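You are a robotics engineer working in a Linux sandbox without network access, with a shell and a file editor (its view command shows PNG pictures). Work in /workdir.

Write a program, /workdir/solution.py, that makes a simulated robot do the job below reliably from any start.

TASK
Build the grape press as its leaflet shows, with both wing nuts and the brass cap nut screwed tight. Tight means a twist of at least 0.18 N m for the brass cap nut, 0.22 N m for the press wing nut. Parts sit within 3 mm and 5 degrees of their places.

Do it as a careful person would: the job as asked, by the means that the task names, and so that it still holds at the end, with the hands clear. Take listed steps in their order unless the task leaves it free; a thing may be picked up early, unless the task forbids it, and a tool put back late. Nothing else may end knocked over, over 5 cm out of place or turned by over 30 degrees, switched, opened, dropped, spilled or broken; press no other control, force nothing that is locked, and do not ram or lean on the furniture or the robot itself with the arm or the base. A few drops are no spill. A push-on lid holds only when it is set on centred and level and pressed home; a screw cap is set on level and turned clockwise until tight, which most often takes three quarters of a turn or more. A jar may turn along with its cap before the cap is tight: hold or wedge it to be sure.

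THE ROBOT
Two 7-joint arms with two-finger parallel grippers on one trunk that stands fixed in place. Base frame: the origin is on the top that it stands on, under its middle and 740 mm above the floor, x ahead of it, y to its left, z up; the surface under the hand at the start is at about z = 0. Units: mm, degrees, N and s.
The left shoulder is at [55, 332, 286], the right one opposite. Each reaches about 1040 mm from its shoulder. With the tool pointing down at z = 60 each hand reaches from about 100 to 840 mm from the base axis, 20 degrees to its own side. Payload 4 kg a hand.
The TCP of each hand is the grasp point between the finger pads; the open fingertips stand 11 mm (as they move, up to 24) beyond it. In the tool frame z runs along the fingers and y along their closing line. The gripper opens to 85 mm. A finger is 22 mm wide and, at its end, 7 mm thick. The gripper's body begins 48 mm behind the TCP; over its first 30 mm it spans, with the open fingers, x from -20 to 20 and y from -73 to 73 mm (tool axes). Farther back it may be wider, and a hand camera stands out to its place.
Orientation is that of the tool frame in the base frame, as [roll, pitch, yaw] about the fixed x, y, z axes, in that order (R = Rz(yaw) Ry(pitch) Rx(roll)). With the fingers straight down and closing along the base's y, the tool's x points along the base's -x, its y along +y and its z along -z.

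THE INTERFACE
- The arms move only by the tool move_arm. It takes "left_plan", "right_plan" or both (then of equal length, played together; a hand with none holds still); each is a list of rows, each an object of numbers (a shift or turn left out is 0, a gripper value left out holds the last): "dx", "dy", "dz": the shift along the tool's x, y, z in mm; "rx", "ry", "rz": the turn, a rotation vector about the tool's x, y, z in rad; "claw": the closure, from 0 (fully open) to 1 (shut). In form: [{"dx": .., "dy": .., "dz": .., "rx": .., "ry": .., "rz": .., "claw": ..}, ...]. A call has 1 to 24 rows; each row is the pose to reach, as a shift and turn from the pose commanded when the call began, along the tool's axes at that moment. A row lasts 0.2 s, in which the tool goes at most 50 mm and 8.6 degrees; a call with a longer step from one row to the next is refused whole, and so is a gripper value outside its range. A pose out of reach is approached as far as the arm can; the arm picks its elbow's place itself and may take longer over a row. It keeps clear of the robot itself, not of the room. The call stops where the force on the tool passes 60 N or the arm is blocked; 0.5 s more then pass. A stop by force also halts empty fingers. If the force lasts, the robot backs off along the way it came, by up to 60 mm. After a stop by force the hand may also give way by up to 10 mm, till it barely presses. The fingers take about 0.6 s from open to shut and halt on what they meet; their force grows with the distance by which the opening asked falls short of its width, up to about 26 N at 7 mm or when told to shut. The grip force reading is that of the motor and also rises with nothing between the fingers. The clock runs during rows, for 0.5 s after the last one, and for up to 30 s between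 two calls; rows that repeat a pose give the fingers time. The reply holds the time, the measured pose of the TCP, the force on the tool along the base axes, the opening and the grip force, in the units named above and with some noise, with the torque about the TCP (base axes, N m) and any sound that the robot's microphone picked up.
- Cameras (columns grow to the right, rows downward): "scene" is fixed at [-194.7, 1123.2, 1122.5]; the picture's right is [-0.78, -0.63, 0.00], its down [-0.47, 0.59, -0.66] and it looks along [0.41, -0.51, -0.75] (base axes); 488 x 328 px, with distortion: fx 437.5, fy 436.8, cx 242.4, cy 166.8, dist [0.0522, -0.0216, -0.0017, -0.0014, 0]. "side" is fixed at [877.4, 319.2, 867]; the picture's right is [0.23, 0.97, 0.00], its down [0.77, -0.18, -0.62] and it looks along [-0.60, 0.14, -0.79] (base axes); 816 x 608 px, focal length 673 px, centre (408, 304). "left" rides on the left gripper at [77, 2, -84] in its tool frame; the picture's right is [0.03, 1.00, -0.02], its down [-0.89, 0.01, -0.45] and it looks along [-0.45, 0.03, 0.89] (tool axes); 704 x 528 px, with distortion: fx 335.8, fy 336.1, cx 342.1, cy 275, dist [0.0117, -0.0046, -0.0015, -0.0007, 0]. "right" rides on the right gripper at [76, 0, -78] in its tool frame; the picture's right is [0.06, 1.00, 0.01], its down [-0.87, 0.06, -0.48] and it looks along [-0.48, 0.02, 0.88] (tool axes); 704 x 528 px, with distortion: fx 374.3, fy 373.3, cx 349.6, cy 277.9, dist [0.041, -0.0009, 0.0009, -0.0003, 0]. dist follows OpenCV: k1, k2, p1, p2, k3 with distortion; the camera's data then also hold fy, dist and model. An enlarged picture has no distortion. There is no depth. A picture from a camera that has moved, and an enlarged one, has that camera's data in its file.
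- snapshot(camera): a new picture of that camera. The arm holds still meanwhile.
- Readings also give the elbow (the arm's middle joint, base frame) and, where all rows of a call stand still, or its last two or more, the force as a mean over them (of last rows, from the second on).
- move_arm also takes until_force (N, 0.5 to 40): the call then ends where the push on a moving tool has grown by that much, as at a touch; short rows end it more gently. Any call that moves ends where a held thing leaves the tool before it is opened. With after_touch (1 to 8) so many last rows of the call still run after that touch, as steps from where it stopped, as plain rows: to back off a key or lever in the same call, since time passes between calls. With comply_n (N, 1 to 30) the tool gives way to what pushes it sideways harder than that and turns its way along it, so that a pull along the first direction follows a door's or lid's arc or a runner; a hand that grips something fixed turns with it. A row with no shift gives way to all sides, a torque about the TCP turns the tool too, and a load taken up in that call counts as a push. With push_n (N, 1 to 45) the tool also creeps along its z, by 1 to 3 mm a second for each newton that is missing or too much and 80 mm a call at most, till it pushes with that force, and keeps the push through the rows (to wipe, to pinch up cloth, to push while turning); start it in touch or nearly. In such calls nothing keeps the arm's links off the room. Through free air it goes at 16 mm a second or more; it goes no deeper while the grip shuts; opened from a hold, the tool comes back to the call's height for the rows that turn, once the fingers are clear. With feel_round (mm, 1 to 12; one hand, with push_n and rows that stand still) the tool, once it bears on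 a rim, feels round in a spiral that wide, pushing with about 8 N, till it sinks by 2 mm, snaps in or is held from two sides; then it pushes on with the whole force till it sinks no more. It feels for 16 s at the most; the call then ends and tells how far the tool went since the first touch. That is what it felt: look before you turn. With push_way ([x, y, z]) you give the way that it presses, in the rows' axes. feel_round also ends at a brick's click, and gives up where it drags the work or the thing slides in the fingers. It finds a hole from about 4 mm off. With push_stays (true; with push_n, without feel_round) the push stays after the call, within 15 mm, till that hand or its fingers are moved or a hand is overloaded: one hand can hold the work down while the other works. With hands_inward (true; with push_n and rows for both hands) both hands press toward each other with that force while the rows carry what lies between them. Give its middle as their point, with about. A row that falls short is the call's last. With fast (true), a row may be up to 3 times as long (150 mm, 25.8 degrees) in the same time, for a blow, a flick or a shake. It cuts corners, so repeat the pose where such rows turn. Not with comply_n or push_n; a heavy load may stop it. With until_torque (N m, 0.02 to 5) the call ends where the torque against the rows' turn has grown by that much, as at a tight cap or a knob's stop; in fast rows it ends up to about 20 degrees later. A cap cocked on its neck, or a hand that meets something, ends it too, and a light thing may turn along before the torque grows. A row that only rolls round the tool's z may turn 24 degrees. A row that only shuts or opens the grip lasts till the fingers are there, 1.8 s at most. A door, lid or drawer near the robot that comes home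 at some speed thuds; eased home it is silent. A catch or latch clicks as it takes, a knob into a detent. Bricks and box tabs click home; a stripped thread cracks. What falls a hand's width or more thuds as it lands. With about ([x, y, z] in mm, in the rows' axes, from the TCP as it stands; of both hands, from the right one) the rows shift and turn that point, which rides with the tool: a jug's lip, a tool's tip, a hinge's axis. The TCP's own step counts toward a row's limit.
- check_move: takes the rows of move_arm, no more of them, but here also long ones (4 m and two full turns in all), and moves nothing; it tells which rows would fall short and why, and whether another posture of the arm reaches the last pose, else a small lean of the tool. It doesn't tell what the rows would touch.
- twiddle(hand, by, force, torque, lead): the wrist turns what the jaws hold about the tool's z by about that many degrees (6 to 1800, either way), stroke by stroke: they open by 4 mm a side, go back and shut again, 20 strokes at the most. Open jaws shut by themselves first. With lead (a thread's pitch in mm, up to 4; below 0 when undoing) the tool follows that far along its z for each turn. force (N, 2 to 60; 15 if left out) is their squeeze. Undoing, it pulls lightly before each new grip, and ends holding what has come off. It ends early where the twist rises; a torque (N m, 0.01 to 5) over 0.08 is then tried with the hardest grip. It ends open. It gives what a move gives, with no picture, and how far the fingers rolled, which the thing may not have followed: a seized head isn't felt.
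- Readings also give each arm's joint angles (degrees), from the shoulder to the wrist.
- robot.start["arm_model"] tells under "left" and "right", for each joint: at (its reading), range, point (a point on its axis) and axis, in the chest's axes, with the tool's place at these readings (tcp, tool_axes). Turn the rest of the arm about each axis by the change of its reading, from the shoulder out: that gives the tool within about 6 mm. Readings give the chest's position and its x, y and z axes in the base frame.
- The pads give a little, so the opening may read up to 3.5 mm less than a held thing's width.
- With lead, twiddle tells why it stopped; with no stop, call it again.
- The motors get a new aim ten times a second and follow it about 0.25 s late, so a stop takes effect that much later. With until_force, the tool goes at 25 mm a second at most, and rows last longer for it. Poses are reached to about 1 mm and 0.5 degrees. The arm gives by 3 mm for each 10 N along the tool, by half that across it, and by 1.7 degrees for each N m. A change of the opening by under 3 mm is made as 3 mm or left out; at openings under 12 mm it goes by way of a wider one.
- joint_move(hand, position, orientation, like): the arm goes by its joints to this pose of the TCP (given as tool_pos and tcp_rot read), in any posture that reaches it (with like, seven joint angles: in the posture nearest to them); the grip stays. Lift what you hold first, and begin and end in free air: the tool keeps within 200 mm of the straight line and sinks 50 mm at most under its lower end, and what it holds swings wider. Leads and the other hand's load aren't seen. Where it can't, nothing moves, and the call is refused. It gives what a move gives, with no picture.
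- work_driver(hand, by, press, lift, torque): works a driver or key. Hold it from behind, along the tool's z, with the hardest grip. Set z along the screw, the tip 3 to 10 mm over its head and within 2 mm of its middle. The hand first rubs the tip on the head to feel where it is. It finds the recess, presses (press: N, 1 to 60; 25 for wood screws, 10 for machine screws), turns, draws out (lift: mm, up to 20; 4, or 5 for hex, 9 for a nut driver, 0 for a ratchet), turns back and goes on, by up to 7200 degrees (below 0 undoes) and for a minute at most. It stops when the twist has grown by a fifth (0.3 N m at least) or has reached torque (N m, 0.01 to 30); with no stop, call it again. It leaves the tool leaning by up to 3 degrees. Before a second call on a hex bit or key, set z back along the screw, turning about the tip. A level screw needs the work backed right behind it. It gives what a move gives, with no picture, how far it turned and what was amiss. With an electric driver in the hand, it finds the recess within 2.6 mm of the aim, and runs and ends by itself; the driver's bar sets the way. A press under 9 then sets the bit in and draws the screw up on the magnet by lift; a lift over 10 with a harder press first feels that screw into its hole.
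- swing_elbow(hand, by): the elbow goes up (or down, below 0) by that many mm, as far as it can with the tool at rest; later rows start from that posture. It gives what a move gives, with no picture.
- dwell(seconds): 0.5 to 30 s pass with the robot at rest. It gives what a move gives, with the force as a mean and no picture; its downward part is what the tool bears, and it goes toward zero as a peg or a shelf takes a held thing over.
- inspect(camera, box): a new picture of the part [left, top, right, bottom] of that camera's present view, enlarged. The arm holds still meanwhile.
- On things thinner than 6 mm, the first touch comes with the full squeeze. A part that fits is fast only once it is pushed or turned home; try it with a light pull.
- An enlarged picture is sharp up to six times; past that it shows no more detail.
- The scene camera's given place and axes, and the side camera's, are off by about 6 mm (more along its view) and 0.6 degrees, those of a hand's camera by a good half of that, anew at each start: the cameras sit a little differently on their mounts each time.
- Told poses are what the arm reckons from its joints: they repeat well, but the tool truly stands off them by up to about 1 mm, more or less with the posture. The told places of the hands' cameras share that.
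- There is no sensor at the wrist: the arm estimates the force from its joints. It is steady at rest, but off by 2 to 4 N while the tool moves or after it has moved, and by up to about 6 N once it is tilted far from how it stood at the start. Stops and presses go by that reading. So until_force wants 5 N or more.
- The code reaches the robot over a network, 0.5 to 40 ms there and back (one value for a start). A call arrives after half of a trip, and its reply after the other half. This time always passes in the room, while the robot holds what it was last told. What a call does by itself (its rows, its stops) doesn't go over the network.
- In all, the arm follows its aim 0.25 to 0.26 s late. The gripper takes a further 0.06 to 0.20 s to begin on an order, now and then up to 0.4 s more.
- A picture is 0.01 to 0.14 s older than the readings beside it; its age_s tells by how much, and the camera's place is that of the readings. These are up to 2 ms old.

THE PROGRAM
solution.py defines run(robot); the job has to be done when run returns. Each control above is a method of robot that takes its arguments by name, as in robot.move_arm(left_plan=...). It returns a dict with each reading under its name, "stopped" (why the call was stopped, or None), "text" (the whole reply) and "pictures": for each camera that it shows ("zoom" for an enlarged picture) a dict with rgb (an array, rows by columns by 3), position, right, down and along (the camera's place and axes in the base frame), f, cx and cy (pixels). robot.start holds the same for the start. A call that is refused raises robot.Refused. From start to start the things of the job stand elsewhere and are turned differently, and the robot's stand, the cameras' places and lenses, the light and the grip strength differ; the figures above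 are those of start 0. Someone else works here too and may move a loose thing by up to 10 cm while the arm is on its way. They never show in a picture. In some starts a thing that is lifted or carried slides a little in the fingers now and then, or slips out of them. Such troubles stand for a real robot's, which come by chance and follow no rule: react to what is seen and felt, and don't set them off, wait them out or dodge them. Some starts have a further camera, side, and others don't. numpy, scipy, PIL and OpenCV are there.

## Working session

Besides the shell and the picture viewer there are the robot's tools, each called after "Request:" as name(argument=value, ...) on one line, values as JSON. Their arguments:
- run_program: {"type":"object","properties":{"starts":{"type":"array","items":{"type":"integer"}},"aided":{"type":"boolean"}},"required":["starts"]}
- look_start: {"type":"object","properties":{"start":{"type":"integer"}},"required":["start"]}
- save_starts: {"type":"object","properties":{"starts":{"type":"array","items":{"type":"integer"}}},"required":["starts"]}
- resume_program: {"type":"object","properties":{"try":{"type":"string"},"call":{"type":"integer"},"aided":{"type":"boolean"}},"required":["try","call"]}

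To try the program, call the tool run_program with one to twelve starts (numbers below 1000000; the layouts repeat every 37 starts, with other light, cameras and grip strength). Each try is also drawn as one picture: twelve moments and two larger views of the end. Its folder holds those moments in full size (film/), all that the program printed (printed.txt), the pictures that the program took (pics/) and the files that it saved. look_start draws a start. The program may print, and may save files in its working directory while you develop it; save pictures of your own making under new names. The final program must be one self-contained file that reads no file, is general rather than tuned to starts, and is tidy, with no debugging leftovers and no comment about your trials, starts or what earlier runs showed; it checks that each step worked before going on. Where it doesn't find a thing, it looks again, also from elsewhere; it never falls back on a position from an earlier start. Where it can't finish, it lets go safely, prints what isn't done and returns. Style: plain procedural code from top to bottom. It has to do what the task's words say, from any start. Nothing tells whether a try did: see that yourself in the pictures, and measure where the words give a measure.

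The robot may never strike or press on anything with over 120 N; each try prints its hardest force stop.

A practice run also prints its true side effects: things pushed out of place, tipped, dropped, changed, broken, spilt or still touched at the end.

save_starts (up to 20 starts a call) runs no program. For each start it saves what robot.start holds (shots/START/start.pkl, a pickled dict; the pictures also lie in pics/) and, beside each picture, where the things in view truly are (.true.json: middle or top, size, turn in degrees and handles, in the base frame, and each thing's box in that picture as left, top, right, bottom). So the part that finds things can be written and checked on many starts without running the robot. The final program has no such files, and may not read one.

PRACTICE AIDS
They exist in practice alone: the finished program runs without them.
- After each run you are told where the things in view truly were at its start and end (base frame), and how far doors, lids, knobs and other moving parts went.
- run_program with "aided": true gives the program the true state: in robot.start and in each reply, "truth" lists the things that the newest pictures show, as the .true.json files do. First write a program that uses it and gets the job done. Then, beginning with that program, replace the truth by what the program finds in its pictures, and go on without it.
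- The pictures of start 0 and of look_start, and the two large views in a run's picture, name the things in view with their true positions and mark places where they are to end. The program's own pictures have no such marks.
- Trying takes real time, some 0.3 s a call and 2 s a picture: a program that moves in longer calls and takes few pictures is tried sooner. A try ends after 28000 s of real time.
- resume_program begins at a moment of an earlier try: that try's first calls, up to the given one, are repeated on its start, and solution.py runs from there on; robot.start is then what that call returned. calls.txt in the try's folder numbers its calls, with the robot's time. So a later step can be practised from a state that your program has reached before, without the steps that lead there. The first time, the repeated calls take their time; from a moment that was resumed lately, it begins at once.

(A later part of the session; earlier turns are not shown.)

```bash
cd /workdir && cat src/h_run.py; cat dev/x_log.py
```

```text
# ---------------------------------------------------------------- keeping track of the parts

ON_SEAT = (2, 2, 0.7, 1.5, 1.5, 3)


def close_look(job, hand, name, pose):
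    return look(job, hand, middle_of(job, name, pose), view_radius(name))


def right_way_up(job, picture, sighting, screens):
    """The cap nut has much the same outline either way up; it stands on its dome if the edges of its bore match too."""
    other = fit_round(job, [picture], "cap nut", upended(job, "cap nut", sighting.pose), AT_REST, screens)
    domed, bored = sorted((sighting, other), key=lambda each: lean_of(each.pose))
    return bored if bored.score > domed.score - 0.08 else domed


def sight(job, hand, part, seated=False):
    """A close look at a part; tells whether it was seen near its known pose, and corrects that."""
    facts, screens, fallen = PARTS[part.name], bodies(job, but=part), is_fallen(part.pose)
    picture, stave = close_look(job, hand, part.name, part.pose), part.name == "stave" and not fallen
    level = not stave and is_near(part.pose, lying(job, part.name, part.pose), 4, 1)
    spread = np.array(ON_SEAT if seated else ON_TABLE if level else IN_RACK)
    if not (facts.period or fallen):
        spread[5] = 0
    turning = 90 if facts.lookalike and level else 12
    found = locate(job, picture, part.name, part.pose, 6 if stave else 12, turning, spread, 2, screens)
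    best = best_of(found + [fit_round(job, [picture], part.name, guess, np.minimum(spread, (2, 2, 2, 2, 2, 8)), screens)
                            for guess in (leanings(part.pose) if stave else [part.pose])])
    if best.score < facts.sure or best.share < 0.4:
        return False
    if part.name == "cap nut" and not seated and abs(best.pose[2, 2]) > 0.9:
        best = right_way_up(job, picture, best, screens)
    part.pose = best.pose @ turn(z=180 * (abs(yaw_of(inv(part.pose) @ best.pose)) > 90))
    return True


def sight_held(job, plan, rise):
    """Rises or sinks a little and measures how the part sits in the fingers, where it may have slid and swung.

    Only the edges that keep their place in the picture while the hand moves are the part's."""
    name, hand, screens = plan.part.name, plan.hand, bodies(job, but=plan.part)
    before = close_look(job, hand, name, tool_pose(job, hand) @ plan.held)
    move(job, hand, shift(z=rise) @ tool_pose(job, hand), 15, until_force=15)
    picture = take_picture(job, hand, before.frame)
    picture.edges = np.where(before.edges[..., 2:] < picture.edges[..., 2:], before.edges, picture.edges)
    firm = 2 if name == "hoop" else 0.5
    twist = {"wing nut": 8, "hoop": 0.3}.get(name, 2 * (PARTS[name].period > 0))
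    spread = (2, 2, 1, *((firm, 3) if abs(plan.grasp.tool[1, 1]) > 0.7 else (3, firm)), twist)
    best = fit_round(job, [picture], name, picture.tool @ plan.held, spread, screens)
    if best.score < PARTS[name].sure + 0.2:
        pinch = shift(z=fingertip(plan.grasp.width) - 6)
        slides = [pinch @ shift(x, 0, z) @ turn(y=angle) @ inv(pinch) @ plan.held
                  for x, z, angle in itertools.product((-5, 0, 5), (0, 5, 10), range(-16, 17, 8))]
        for held in slides + [plan.held @ turn(z=twist * steps) for steps in (-3, -2, 2, 3)]:
            slid = fit(job, [picture], name, picture.tool @ held, spread, 2, screens)
            if slid.score > best.score + 0.03:
                best = slid
    if best.score < 0.75 * PARTS[name].sure:
        return False
    plan.held = inv(picture.tool) @ best.pose
    return True


def sight_started(job, plan):
    """Measures, without backing off, how far a part has gone onto its seat; tells whether it was seen there."""
    name = plan.part.name
    picture = close_look(job, plan.hand, name, plan.goal)
    best = best_of(fit_round(job, [picture], name, shift(z=z) @ plan.goal, (2, 2, 2, 2, 2, 0.3)) for z in (0, 5, 10))
    if best.score > PARTS[name].sure:
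        plan.part.pose, plan.held = best.pose, inv(picture.tool) @ best.pose
    return best.score > PARTS[name].sure


def move_base(job, pose):
    """Notes the base's pose, and with it the poses of the parts that sit on it."""
    for thing in job.things:
        if thing.seat is not None:
            thing.pose = placed_on(job, pose, thing.seat)


def sight_seat(job, plan):
    """Measures the goal from where the hand is now, by the thing that takes the part; tells whether that was there."""
    facts, on_base = PARTS[plan.part.name], inv(job.base.pose) @ plan.goal
    host = min(named(job, facts.host), key=lambda thing: apart(thing.pose, plan.goal))
    if plan.seat[2, 3] > 150:
        picture = look(job, plan.hand, plan.goal[:3, 3], facts.radius + 45)
    else:
        picture = look(job, plan.hand, apply(job.base.pose, (0, 0, 60)), 140)
    spread = (2, 2, 0.3, 0.02, 0.02, 0.5 * (host.name != "washer"))
    best = fit_round(job, [picture], host.name, host.pose, spread, bodies(job, but=host))
    if best.score > PARTS[host.name].sure:
        move_base(job, best.pose @ inv(host.pose) @ job.base.pose)
        plan.goal = job.base.pose @ on_base
    return best.score > PARTS[host.name].sure or best.share < 0.15


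# ---------------------------------------------------------------- handling parts

def holds(job, plan):
    width = plan.grasp.width
    return max(0.7 * width, width - 4) < opening(job, plan.hand) < width + 3 + abs(plan.grasp.slant) / 3


def drag(job, plan):
    """Presses the shut fingertips on the part and pulls it along."""
    hand, start, end = plan.hand, plan.source @ plan.grasp.tool, plan.goal @ plan.grasp.tool
    if visit(job, hand, start @ shift(z=-HOVER)):
        set_opening(job, hand, 0)
        if move(job, hand, start @ shift(z=-3), 5, until_force=12):
            way = [start] * 5 + paced(line(start, end), 6)
            follow(job, hand, way, push_n=9, push_way=(-start[2, :3]).tolist(), until_force=20)
        move(job, hand, tool_pose(job, hand) @ shift(z=-HOVER), 25)
        set_opening(job, hand, 85)
    job.failed.append((hand, start))
    find_again(job, plan.part, plan.goal)


def take(job, plan):
    """Grips the part, if it still lies where it was planned for."""
    hand, part, grasp = plan.hand, plan.part, plan.grasp
    part.pose, hover = plan.source, plan.source @ grasp.before @ shift(z=-HOVER)
    if visit(job, hand, hover):
        set_opening(job, hand, 85)
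        seen = sight(job, hand, part)
        if not seen:
            find_again(job, part, part.pose)
        if not (is_near(plan.source, part.pose, 6, 8) and (seen or visit(job, hand, hover))):
            return False
        tool = part.pose @ grasp.before
        set_opening(job, hand, grasp.open)
        if move(job, hand, tool @ shift(z=-35), until_force=15) and move(job, hand, tool, 5, until_force=12):
            picture = close_look(job, hand, part.name, part.pose)
            best = fit_round(job, [picture], part.name, part.pose, AT_REST, bodies(job, but=part))
            if best.score > 0.6 * PARTS[part.name].sure:
                pinched = apply(inv(picture.tool) @ best.pose, grasp.centre) * (1, 0, 1)
                plan.source = best.pose
                plan.held = shift(*pinched - apply(inv(grasp.tool), grasp.centre)) @ inv(grasp.tool)
                set_opening(job, hand, 0)
                if holds(job, plan):
                    return True
                set_opening(job, hand, grasp.open)
        move(job, hand, tool @ shift(z=-HOVER))
    job.failed.append((hand, part.pose @ grasp.before))
    return False


def lower(job, plan, goal, lead):
    """Lowers the held part till it bears on something, eases off, and tells how far it stays above the goal."""
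    hand, tool, here = plan.hand, goal @ inv(plan.held), tool_pose(job, plan.hand)
    above = shift(z=(here - tool)[2, 3]) @ tool
    way = paced(line(here, above), 15) + paced(line(above, shift(z=lead + 5) @ tool), 15)
    if not follow(job, hand, way, until_force=15):
        return UNFIT
    if move(job, hand, shift(z=-1.5) @ tool, 3, until_force=PARTS[plan.part.name].push):
        here = tool_pose(job, hand)
        follow(job, hand, [shift(z=(here - tool)[2, 3] + 1.5) @ here])
    return (tool_pose(job, hand) - tool)[2, 3]


def circling(radii, period):
    """Level shifts that go round a point at these radii, once in so many rows."""
    return [shift(*apply(turn(z=360 * row / period), (radius, 0, 0))) for row, radius in enumerate(radii, 1)]


def stir(job, hand):
    """Circles under a light push, so that a nut that has come down on the end of its screw drops on."""
    radii = np.interp(range(1, 25), (0, 4, 18, 23), (0, 1.5, 1.5, 0))
    follow(job, hand, [aside @ tool_pose(job, hand) for aside in circling(radii, 10)], push_n=4)


def insert(job, plan):
    """Carries the held part to the press and tells whether it got onto its seat, or is ready to be fastened there."""
    hand, name = plan.hand, plan.part.name
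    lead = PARTS[name].lead * job.size
    for aside in ((0, 0), (1.5, 0), (-1.5, 0), (0, 1.5), (0, -1.5), (3, 0), (-3, 0)):
        go = move if any(aside) else travel
        if not (holds(job, plan) and go(job, hand, shift(z=PARTS[name].hover) @ plan.goal @ inv(plan.held))):
            break
        plan.part.pose = tool_pose(job, hand) @ plan.held
        if not sight_seat(job, plan):
            find_again(job, job.base, job.base.pose)
            move_base(job, job.base.pose)
            return False
        if not any(holds(job, plan) and sight_held(job, plan, rise) for rise in (-30, 30)):
            break
        short = 0 if name == "hoop" else lower(job, plan, plan.goal @ shift(*aside), lead)
        if short < (lead + 3 if "nut" in name else 7):
            if short > lead - 0.5:
                stir(job, hand)
            return holds(job, plan)
    if holds(job, plan):
        job.failed.append((hand, plan.goal @ plan.grasp.tool))
    return False


def set_down(job, plan, place):
    """Carries the held part to a place on the table or in the rack, and tells whether it rests there."""
    plan.seat, plan.goal = None, place
    hover = shift(z=PARTS[plan.part.name].hover) @ place @ inv(plan.held)
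    if not visit(job, plan.hand, hover) and holds(job, plan) and is_near(tool_pose(job, plan.hand), hover, 200, 60):
        move(job, plan.hand, hover, 15, until_force=15)
    return holds(job, plan) and is_near(tool_pose(job, plan.hand), hover, 40, 10) and lower(job, plan, place, 22) < 12


def carry(job, plan):
    """Lifts the held part and tells whether it got onto the press; else it is set down on its way, or put back."""
    inserted, places = False, [plan.source] if plan.seat is not None else [plan.goal, plan.source]
    try:
        move(job, plan.hand, shift(z=40) @ tool_pose(job, plan.hand), 12)
        inserted = plan.seat is not None and insert(job, plan)
    finally:
        for place in places:
            if inserted or not holds(job, plan) or set_down(job, plan, place):
                break
    return inserted


def let_go(job, plan):
    """Opens the fingers, backs off and notes the part's pose; tells whether it stands at its goal or its source."""
    hand, part = plan.hand, plan.part
    part.pose = tool_pose(job, hand) @ plan.held
    places = [place for place in (plan.goal, plan.source) if apart(part.pose, place) < 20 and not is_fallen(place)]
    if places and not is_started(part, plan.goal):
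        part.pose = places[0] @ turn(z=yaw_of(inv(places[0]) @ part.pose))
    set_opening(job, hand, max(plan.grasp.open, opening(job, hand)))
    if tool_pose(job, hand)[2, 3] < TRAVEL_HEIGHT - HOVER:
        move(job, hand, tool_pose(job, hand) @ shift(z=-HOVER), 25)
    return len(places) > 0


def press_hoop(job, plan):
    """Presses the hoop onto the staves. Held by one lug, it has to be leaned to its far side and stirred."""
    hand, lug, rows = plan.hand, shift(*plan.grasp.centre), np.arange(1, 97)
    leans = np.interp(rows, (6, 30, 84, 94), (0, 5, 5, 0)) * np.sign(plan.grasp.centre[1])
    asides = circling(np.interp(rows, (6, 18, 76, 86), (0, 3, 3, 0)), 12)
    for depth in (13.5, 15, 17, 19):
        height = min((tool_pose(job, hand) @ plan.held - plan.goal)[2, 3], 18)
        move(job, hand, shift(z=height) @ plan.goal @ inv(plan.held), 15)
        heights = np.interp(rows, (0, 6, 40, 84, 94), (height, height / 2, -depth, -depth, -1))
        follow(job, hand, [plan.goal @ aside @ shift(z=z) @ lug @ turn(x=lean) @ inv(lug) @ inv(plan.held)
                           for z, lean, aside in zip(heights, leans, asides)], until_force=30)
        if not sight_started(job, plan):
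            break
        height = (plan.part.pose - plan.goal)[2, 3]
        if height < 1.5 and lean_of(plan.part.pose) < 2:
            if holds(job, plan):
                move(job, hand, shift(z=height) @ plan.goal @ inv(plan.held), 1)
            return True
        if not holds(job, plan):
            break
    return False


def screw_wing_nut(job, plan):
    """Turns the held wing nut down by half turns. It is tight when the torque rises with its wings against the pads."""
    hand, held = plan.hand, plan.held
    held = turn(z=-wrap(yaw_of(held), 180)) @ shift(*-held[:3, 3]) @ held
    held[:3, 3] = plan.held[:3, 3]
    first = nut = tool_pose(job, hand) @ held
    begin, stops = wrap(yaw_of(inv(nut) @ plan.goal) - 105) + 105, 0
    for _ in range(26):
        angles = np.linspace(0, np.clip(225 - begin, 10, 180), 25)[1:]
        rows = [{"rz": float(np.radians(angle)), "dz": float(STUD_PITCH * angle / 360)} for angle in angles]
        pushing = {"push_n": 6} if nut[2, 3] > first[2, 3] - 1 else {}
        ran = send(job, hand, rows, about=held[:3, 3].tolist(), until_torque=0.6, **pushing)
        set_opening(job, hand, 62)
        picture = look(job, hand, nut[:3, 3], 45)
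        unslipped = picture.tool @ held
        best = best_of(fit(job, [picture], "wing nut", unslipped @ turn(z=lag), (2, 2, 2, 1, 1, 8), 1.5)
                       for lag in range(-24, 57, 8))
        if best.score < PARTS["wing nut"].sure:
            return False
        nut, plan.held = best.pose, inv(picture.tool) @ best.pose
        stops = stops + 1 if not ran and yaw_of(inv(unslipped) @ nut) > 24 else 0
        if stops == 2:
            return True
        start = shift(*first[:2, 3], nut[2, 3]) @ turn(z=yaw_of(plan.goal))
        now, begin = wrap(yaw_of(inv(unslipped) @ start) - 105) + 105, wrap(yaw_of(inv(nut) @ start) - 75, 180) + 75
        way_back = [start @ turn(z=-angle) @ inv(held) for angle in np.linspace(now, begin, 12)]
        follow(job, hand, way_back, fast=True)
        follow(job, hand, way_back[-1:])
        set_opening(job, hand, 0)
    return False


def twiddle(job, plan, rest, **how):
    """Turns the cap nut by strokes and sets the open fingers straight again; tells whether the nut bore the twist."""
    job.reading = job.robot.twiddle(hand=plan.hand, lead=SPINDLE_PITCH, **how)
    borne = "torque asked" in (job.reading["stopped"] or "")
    set_opening(job, plan.hand, plan.grasp.open)
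    move(job, plan.hand, rest @ turn(z=yaw_of(inv(rest) @ tool_pose(job, plan.hand))), 5, until_force=12)
    return borne


def screw_cap_nut(job, plan):
    """Turns the held cap nut down till it has twice borne the twist, then as hard as the pads allow.

    The fingertips are kept low on the nut, but off the handle."""
    here, stops = tool_pose(job, plan.hand), 0
    rest = shift(z=(plan.goal @ inv(plan.held) - here)[2, 3] + 1.5) @ here
    for _ in range(16):
        stops = stops + 1 if twiddle(job, plan, rest, by=300, force=20, torque=0.2) else 0
        twiddle(job, plan, rest, by=60, force=60, torque=0.35)
        if stops == 2:
            return sight_started(job, plan)
    return False


def is_seated(plan):
    """Whether the part is at its goal. A nut is judged by its height, as tightening it may shift the whole press."""
    part, middle = plan.part, shift(*SHAPES[plan.part.name].points.mean(0))
    if "nut" in part.name:
        return is_started(part, plan.goal) and abs((part.pose - plan.goal)[2, 3]) < 3
    return is_near(part.pose @ middle, plan.goal @ middle, 3, 5)


def mount(job, name, seat):
    """Puts a part on its seat, and tries again till it is seen to sit there."""
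    fasten = {"hoop": press_hoop, "wing nut": screw_wing_nut, "cap nut": screw_cap_nut}.get(name)
    for _ in range(16):
        plan = plan_for(job, name, seat)
        if plan.cost >= UNFIT:
            raise Stuck(f"the {name} is out of reach")
        if not plan.grasp.width:
            drag(job, plan)
            continue
        if not take(job, plan):
            continue
        part = plan.part
        try:
            inserted = plan.seat is not None and is_started(part, plan.goal) or carry(job, plan)
            fast = not fasten or inserted and fasten(job, plan)
        finally:
            known = let_go(job, plan)
        if not (known and sight(job, plan.hand, part, inserted)):
            places = [shift(z=2) @ plan.goal, plan.source] if inserted else [plan.source]
            find_again(job, part, *places)
        elif inserted and not is_seated(plan):
            sight_seat(job, plan)
        if plan.seat is not None and fast and is_seated(plan):
            part.seat = seat @ turn(z=yaw_of(inv(job.base.pose @ seat) @ part.pose))
            move_base(job, job.base.pose)
            return
    raise Stuck(f"the {name} could not be fitted")


# ---------------------------------------------------------------- the job

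def new_job(robot):
    job = Record(robot=robot, reading=robot.start, cameras={}, size=1.0, things=[], views_used=[], failed=[],
                 base=Record(name="base", pose=None, seat=np.eye(4)))
    for hand in SIDE:
        shot = robot.start["pictures"][hand]
        told = inv(tool_pose(job, hand)) @ camera_pose(shot)
        job.cameras[hand] = Record(told=told, mount=told, focal=shot["f"], centre=np.array([shot["cx"], shot["cy"]]),
                                   frame=np.array(shot["rgb"].shape[1::-1]))
    job.hand = min(SIDE, key=lambda hand: tool_pose(job, hand)[1, 3] * SIDE[hand])
    return job


def build_order(job):
    """The parts and their seats in the leaflet's order. The slots that are hardest to get at are filled first."""
    def stretch(seat):
        goal = placed_on(job, job.base.pose, seat)
        return abs(min(apart(goal, shift(*shoulder)) for shoulder in SHOULDER.values()) - 480)

    slots = [turn(z=36 * slot) @ shift(SLOT_RADIUS, 0, FLOOR) @ turn(z=90) for slot in range(10)]
    return ([("strainer", shift(z=FLOOR))]
            + [("stave", slot) for slot in slots[::5] + sorted(slots[1:5] + slots[6:], key=stretch, reverse=True)]
            + [("hoop", shift(z=117)), ("crossbar", shift(z=116))]
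            + [("washer", shift(side * POST, 0, 176)) for side in (1, -1)]
            + [("wing nut", shift(side * POST, 0, 184)) for side in (1, -1)]
            + [("handle", shift(z=194)), ("cap nut", shift(z=208))])


def run(robot):
    job = new_job(robot)
    try:
        for _ in range(3):
            find_base(job)
            if calibrate(job):
                break
        else:
            raise Stuck("the base could not be measured")
        survey(job)
        find_staves(job)
        for name, seat in build_order(job):
            mount(job, name, seat)
    except (Stuck, robot.Refused) as reason:
        loose = [thing.name for thing in job.things if thing.seat is None and "rack" not in thing.name]
        print(f"Not done, as {reason}. Still to be fitted:", ", ".join(loose) or "all parts")
    for hand in sorted(SIDE, key=lambda hand: hand != job.hand):
        with contextlib.suppress(robot.Refused):
            park(job, hand)

# ======== dev logging
import time as _t, pickle as _pk
np.set_printoptions(suppress=True,linewidth=200,precision=2)
_L=Record(n=0,pics=[],fits=[],t0=_t.time(),job=None,depth=0,calls=0)
def _ps(T): return '(%.1f %.1f %.1f y%.1f l%.1f)'%(*T[:3,3],yaw_of(T),lean_of(T) if T[2,2]>-.3 else 180-lean_of(T))
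def _wrap(name,after=None,before=None):
    if name not in globals(): return
    f=globals()[name]
    def g(*a,**k):
        if before: before(*a,**k)
        r=f(*a,**k)
        if after: after(r,*a,**k)
        return r
    globals()[name]=g
def _pic(p,job,hand,frame):
    p.n=_L.n;_L.n+=1;_L.pics.append(dict(hand=hand,tool=p.tool,pose=p.pose,w=opening(job,hand),size=job.size,things=[(t.name,t.pose.copy()) for t in job.things]))
_wrap('take_picture',_pic)
_wrap('fit',lambda r,job,p,name,guess,spread,*a,**k:_L.fits.append((p[0].n,name,guess,r.pose,r.score,r.share,job.size,spread)))
def _send(r,job,hand,rows,**k):
    if not r or 'out of reach' in job.reading['text']: print('   !send c%d t%.1f'%(_L.calls,job.reading['time_s']),hand,len(rows),*k,(job.reading['stopped'] or '').split(';')[0][11:90].replace(' (%s hand)'%hand,'').replace('the force on the tool changed by as much as was asked','touch').replace('the torque grew by the amount asked','torque'),*[l.split('can:')[1] for l in job.reading['text'].split('\n') if 'out of reach' in l],_ps(tool_pose(job,hand)),np.round(job.reading[hand+'_joint angles']).astype(int) if 'out of reach' in job.reading['text'] else '')
_wrap('send',_send)
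def _st(job): return '[t%.0f w%.0f p%d]'%(job.reading['time_s'],_t.time()-_L.t0,_L.n)
_wrap('new_job',lambda r,*a:setattr(_L,'job',r))
_wrap('find_base',lambda r,job:print(_st(job),'base',_ps(job.base.pose),job.size))
_wrap('least_squares',lambda r,*a,**k:print('  calib n',len(r.fun)//6-2,'rms',np.sqrt((r.fun[:-12].reshape(-1,6)**2).mean(0)),r.x))
_wrap('calibrate',lambda r,job:print(_st(job),'calibrated',r,_ps(job.base.pose),'%.4f'%job.size))
_wrap('survey',lambda r,job:print(_st(job),'survey','leaflet',_ps(job.leaflet),*[t.name+_ps(t.pose) for t in job.things]))
_wrap('find_staves',lambda r,job:print(_st(job),'staves',*[_ps(t.pose) for t in job.things if t.name=='stave']))
def _tk(job,plan): print(_st(job),'TAKE',plan.part.name,_ps(plan.source),plan.hand,'cost %.1f w %.0f'%(plan.cost,plan.grasp.width),'tilt',plan.grasp.tilt,_ps(plan.source@plan.grasp.before),'->',_ps(plan.goal@plan.grasp.tool))
_wrap('take',lambda r,job,plan:print('   took t%.1f'%job.reading['time_s'],r,'w %.1f'%(opening(job,plan.hand)-plan.grasp.width),job.reading[plan.hand+'_gripper_force'],job.reading[plan.hand+'_force']),_tk)
_wrap('drag',None,lambda job,plan:print(_st(job),'NOTE DRAG cost %.0f tilt %d'%(plan.cost,plan.grasp.tilt),*[middle_of(job,plan.part.name,T).round() for T in(plan.source,plan.goal)]))
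def _best(name): return max([f for f in _L.fits if f[0]==_L.n-1 and f[1]==name],key=lambda f:f[4])
def _d(A,B): E=inv(A)@B;return '%s %s'%(E[:3,3].round(1),turn_of(E).round(1))
_wrap('sight',lambda r,job,hand,part,*a:print('   sight p%d'%(_L.n-1),r,'%.2f sh %.2f'%_best(part.name)[4:6],_d(_L.was,_best(part.name)[3])),lambda job,hand,part,*a:setattr(_L,'was',part.pose))
_wrap('sight_held',lambda r,job,plan,rise:print('   held p%d %.2f sh %.2f'%(_L.n-1,*_best(plan.part.name)[4:6]),_d(_L.was,plan.held),'w %.1f'%(opening(job,plan.hand)-plan.grasp.width)),lambda job,plan,rise:setattr(_L,'was',plan.held))
_wrap('sight_seat',lambda r,job,plan:print('   base p%d %.2f sh %.2f'%(_L.n-1,*_best(_L.fits[-1][1])[4:6]),_d(_L.was,job.base.pose)),lambda job,plan:setattr(_L,'was',job.base.pose))
_wrap('find_again',lambda r,job,part,*src:_se(job,part) or print(_st(job),'  found again',part.name,_ps(part.pose)))
def _se(job,part):
    B={}
    for n,s in _L.set:
        if n not in B or s.score>B[n].score: B[n]=s
    _L.set=[]
    if B: print(_st(job),'  NOTE search',_L.spot[:2].round(),*['p%d %.2f/%.1f %s L%.0f'%(n,s.score,s.share,middle_of(job,part.name,s.pose).round().astype(int),lean_of(s.pose)) for n,s in B.items()])
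_L.set=[]
_wrap('search',None,lambda job,name,spot,o:(_se(job,Record(name=name)),setattr(_L,'spot',spot)))
_wrap('find_again',None,lambda job,part,*a:(setattr(_L,'spot',part.pose[:3,3]),setattr(_L,'set',[])))
_wrap('settle',lambda r,job,P,*a:r.share>.45 and _L.set.append((min(p.n for p in P),r)))
_L.snaps=[];_L.moves=[];_L.sounds=[]
def _dump(j): return {k:v for k,v in vars(j).items() if k not in('robot','reading')}
def _snap(job,name,*a): print('#%d call %d %s'%(len(_L.snaps),_L.calls,name));_L.snaps.append((_L.calls,_pk.dumps(_dump(job))))
_wrap('mount',None,_snap)
def _ph(r,job,plan):
    for n in range(_L.n0,_L.n):
        b=max([f for f in _L.fits if f[0]==n],key=lambda f:f[4]);print('   %spressed p%d %.2f'%('NOTE '*(n>_L.n0 or not r),n,b[4]),_d(plan.goal,b[3]),'w %.1f'%_L.pics[n]['w'])
_wrap('press_hoop',_ph,lambda job,plan:setattr(_L,'n0',_L.n))
_wrap('fit_round',lambda r,job,p,name,guess,spread,*a:spread is AT_REST and print('   guide p%d %.2f sh %.2f'%(p[0].n,r.score,r.share),_d(guess,r.pose)))
_wrap('screw_cap_nut',lambda r,job,plan:print('   tight',r,job.reading['stopped']))
def _sw(r,job,plan):
    o=[]
    for n in range(_L.n0,_L.n):
        F=[f for f in _L.fits if f[0]==n];b=max(F,key=lambda f:f[4]);o.append('%.1f/%d/%d'%((b[3][2,3]-job.base.pose[2,3])/job.size-184,yaw_of(inv(F[3][2])@b[3]),b[4]*100))
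    print('   tight',r,*o)
_wrap('screw_wing_nut',_sw,lambda job,plan:setattr(_L,'n0',_L.n))
_wrap('lower',lambda r,job,plan,goal,lead:print('   short %.1f'%r,(tool_pose(job,plan.hand)-goal@inv(plan.held))[:2,3].round(1)))
def _sr(r,job,hand):
    if abs(_L.q[2])>=65: print('   straighten',hand,_ps(tool_pose(job,hand)),np.round(_L.q).astype(int),np.round(job.reading[hand+'_joint angles']).astype(int),job.reading['stopped'],'%.1fs'%(job.reading['time_s']-_L.tq))
_wrap('straighten',_sr,lambda job,hand:(setattr(_L,'q',job.reading[hand+'_joint angles']),setattr(_L,'tq',job.reading['time_s'])))
_wrap('follow',lambda r,job,hand,poses,**k:_L.moves.append((hand,len(poses),k,r,_L.from_,poses[-1],tool_pose(job,hand),job.reading[hand+'_force'],_L.n)),lambda job,hand,poses,**k:setattr(_L,'from_',tool_pose(job,hand)))
class _R:
    def __init__(s,r): s.r=r;s.start=r.start;s.Refused=r.Refused
    def __getattr__(s,n):
        f=getattr(s.r,n)
        def g(**k):
            _L.calls+=1
            try: o=f(**k)
            except s.Refused as e: print('   refused',n,e);raise
            if n=='twiddle': print('   tw t%.0f'%o['time_s'],k['by'],k['torque'],o[k['hand']+'_tool_pos'],o[k['hand']+'_tcp_rot'],*[l[:60] for l in o['text'].split('\n') if l.startswith(('fingers','strokes','stopped'))])
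            for l in o['text'].split('\n'):
                if 'sound' in l or 'thud' in l or 'crack' in l or 'microph' in l: print('   ~call',_L.calls,l)
            return o
        return g
_run=run
def run(robot):
    try: _run(_R(robot))
    except Exception:
        import traceback;print('CRASH',traceback.format_exc()[-900:])
    finally:
        j=_L.job
        _pk.dump(dict(pics=_L.pics,fits=_L.fits,job=_dump(j),snaps=_L.snaps,moves=_L.moves,calls=_L.calls),open('log.pkl','wb'))
        print(_st(j),'END');print(' '*3000)
```

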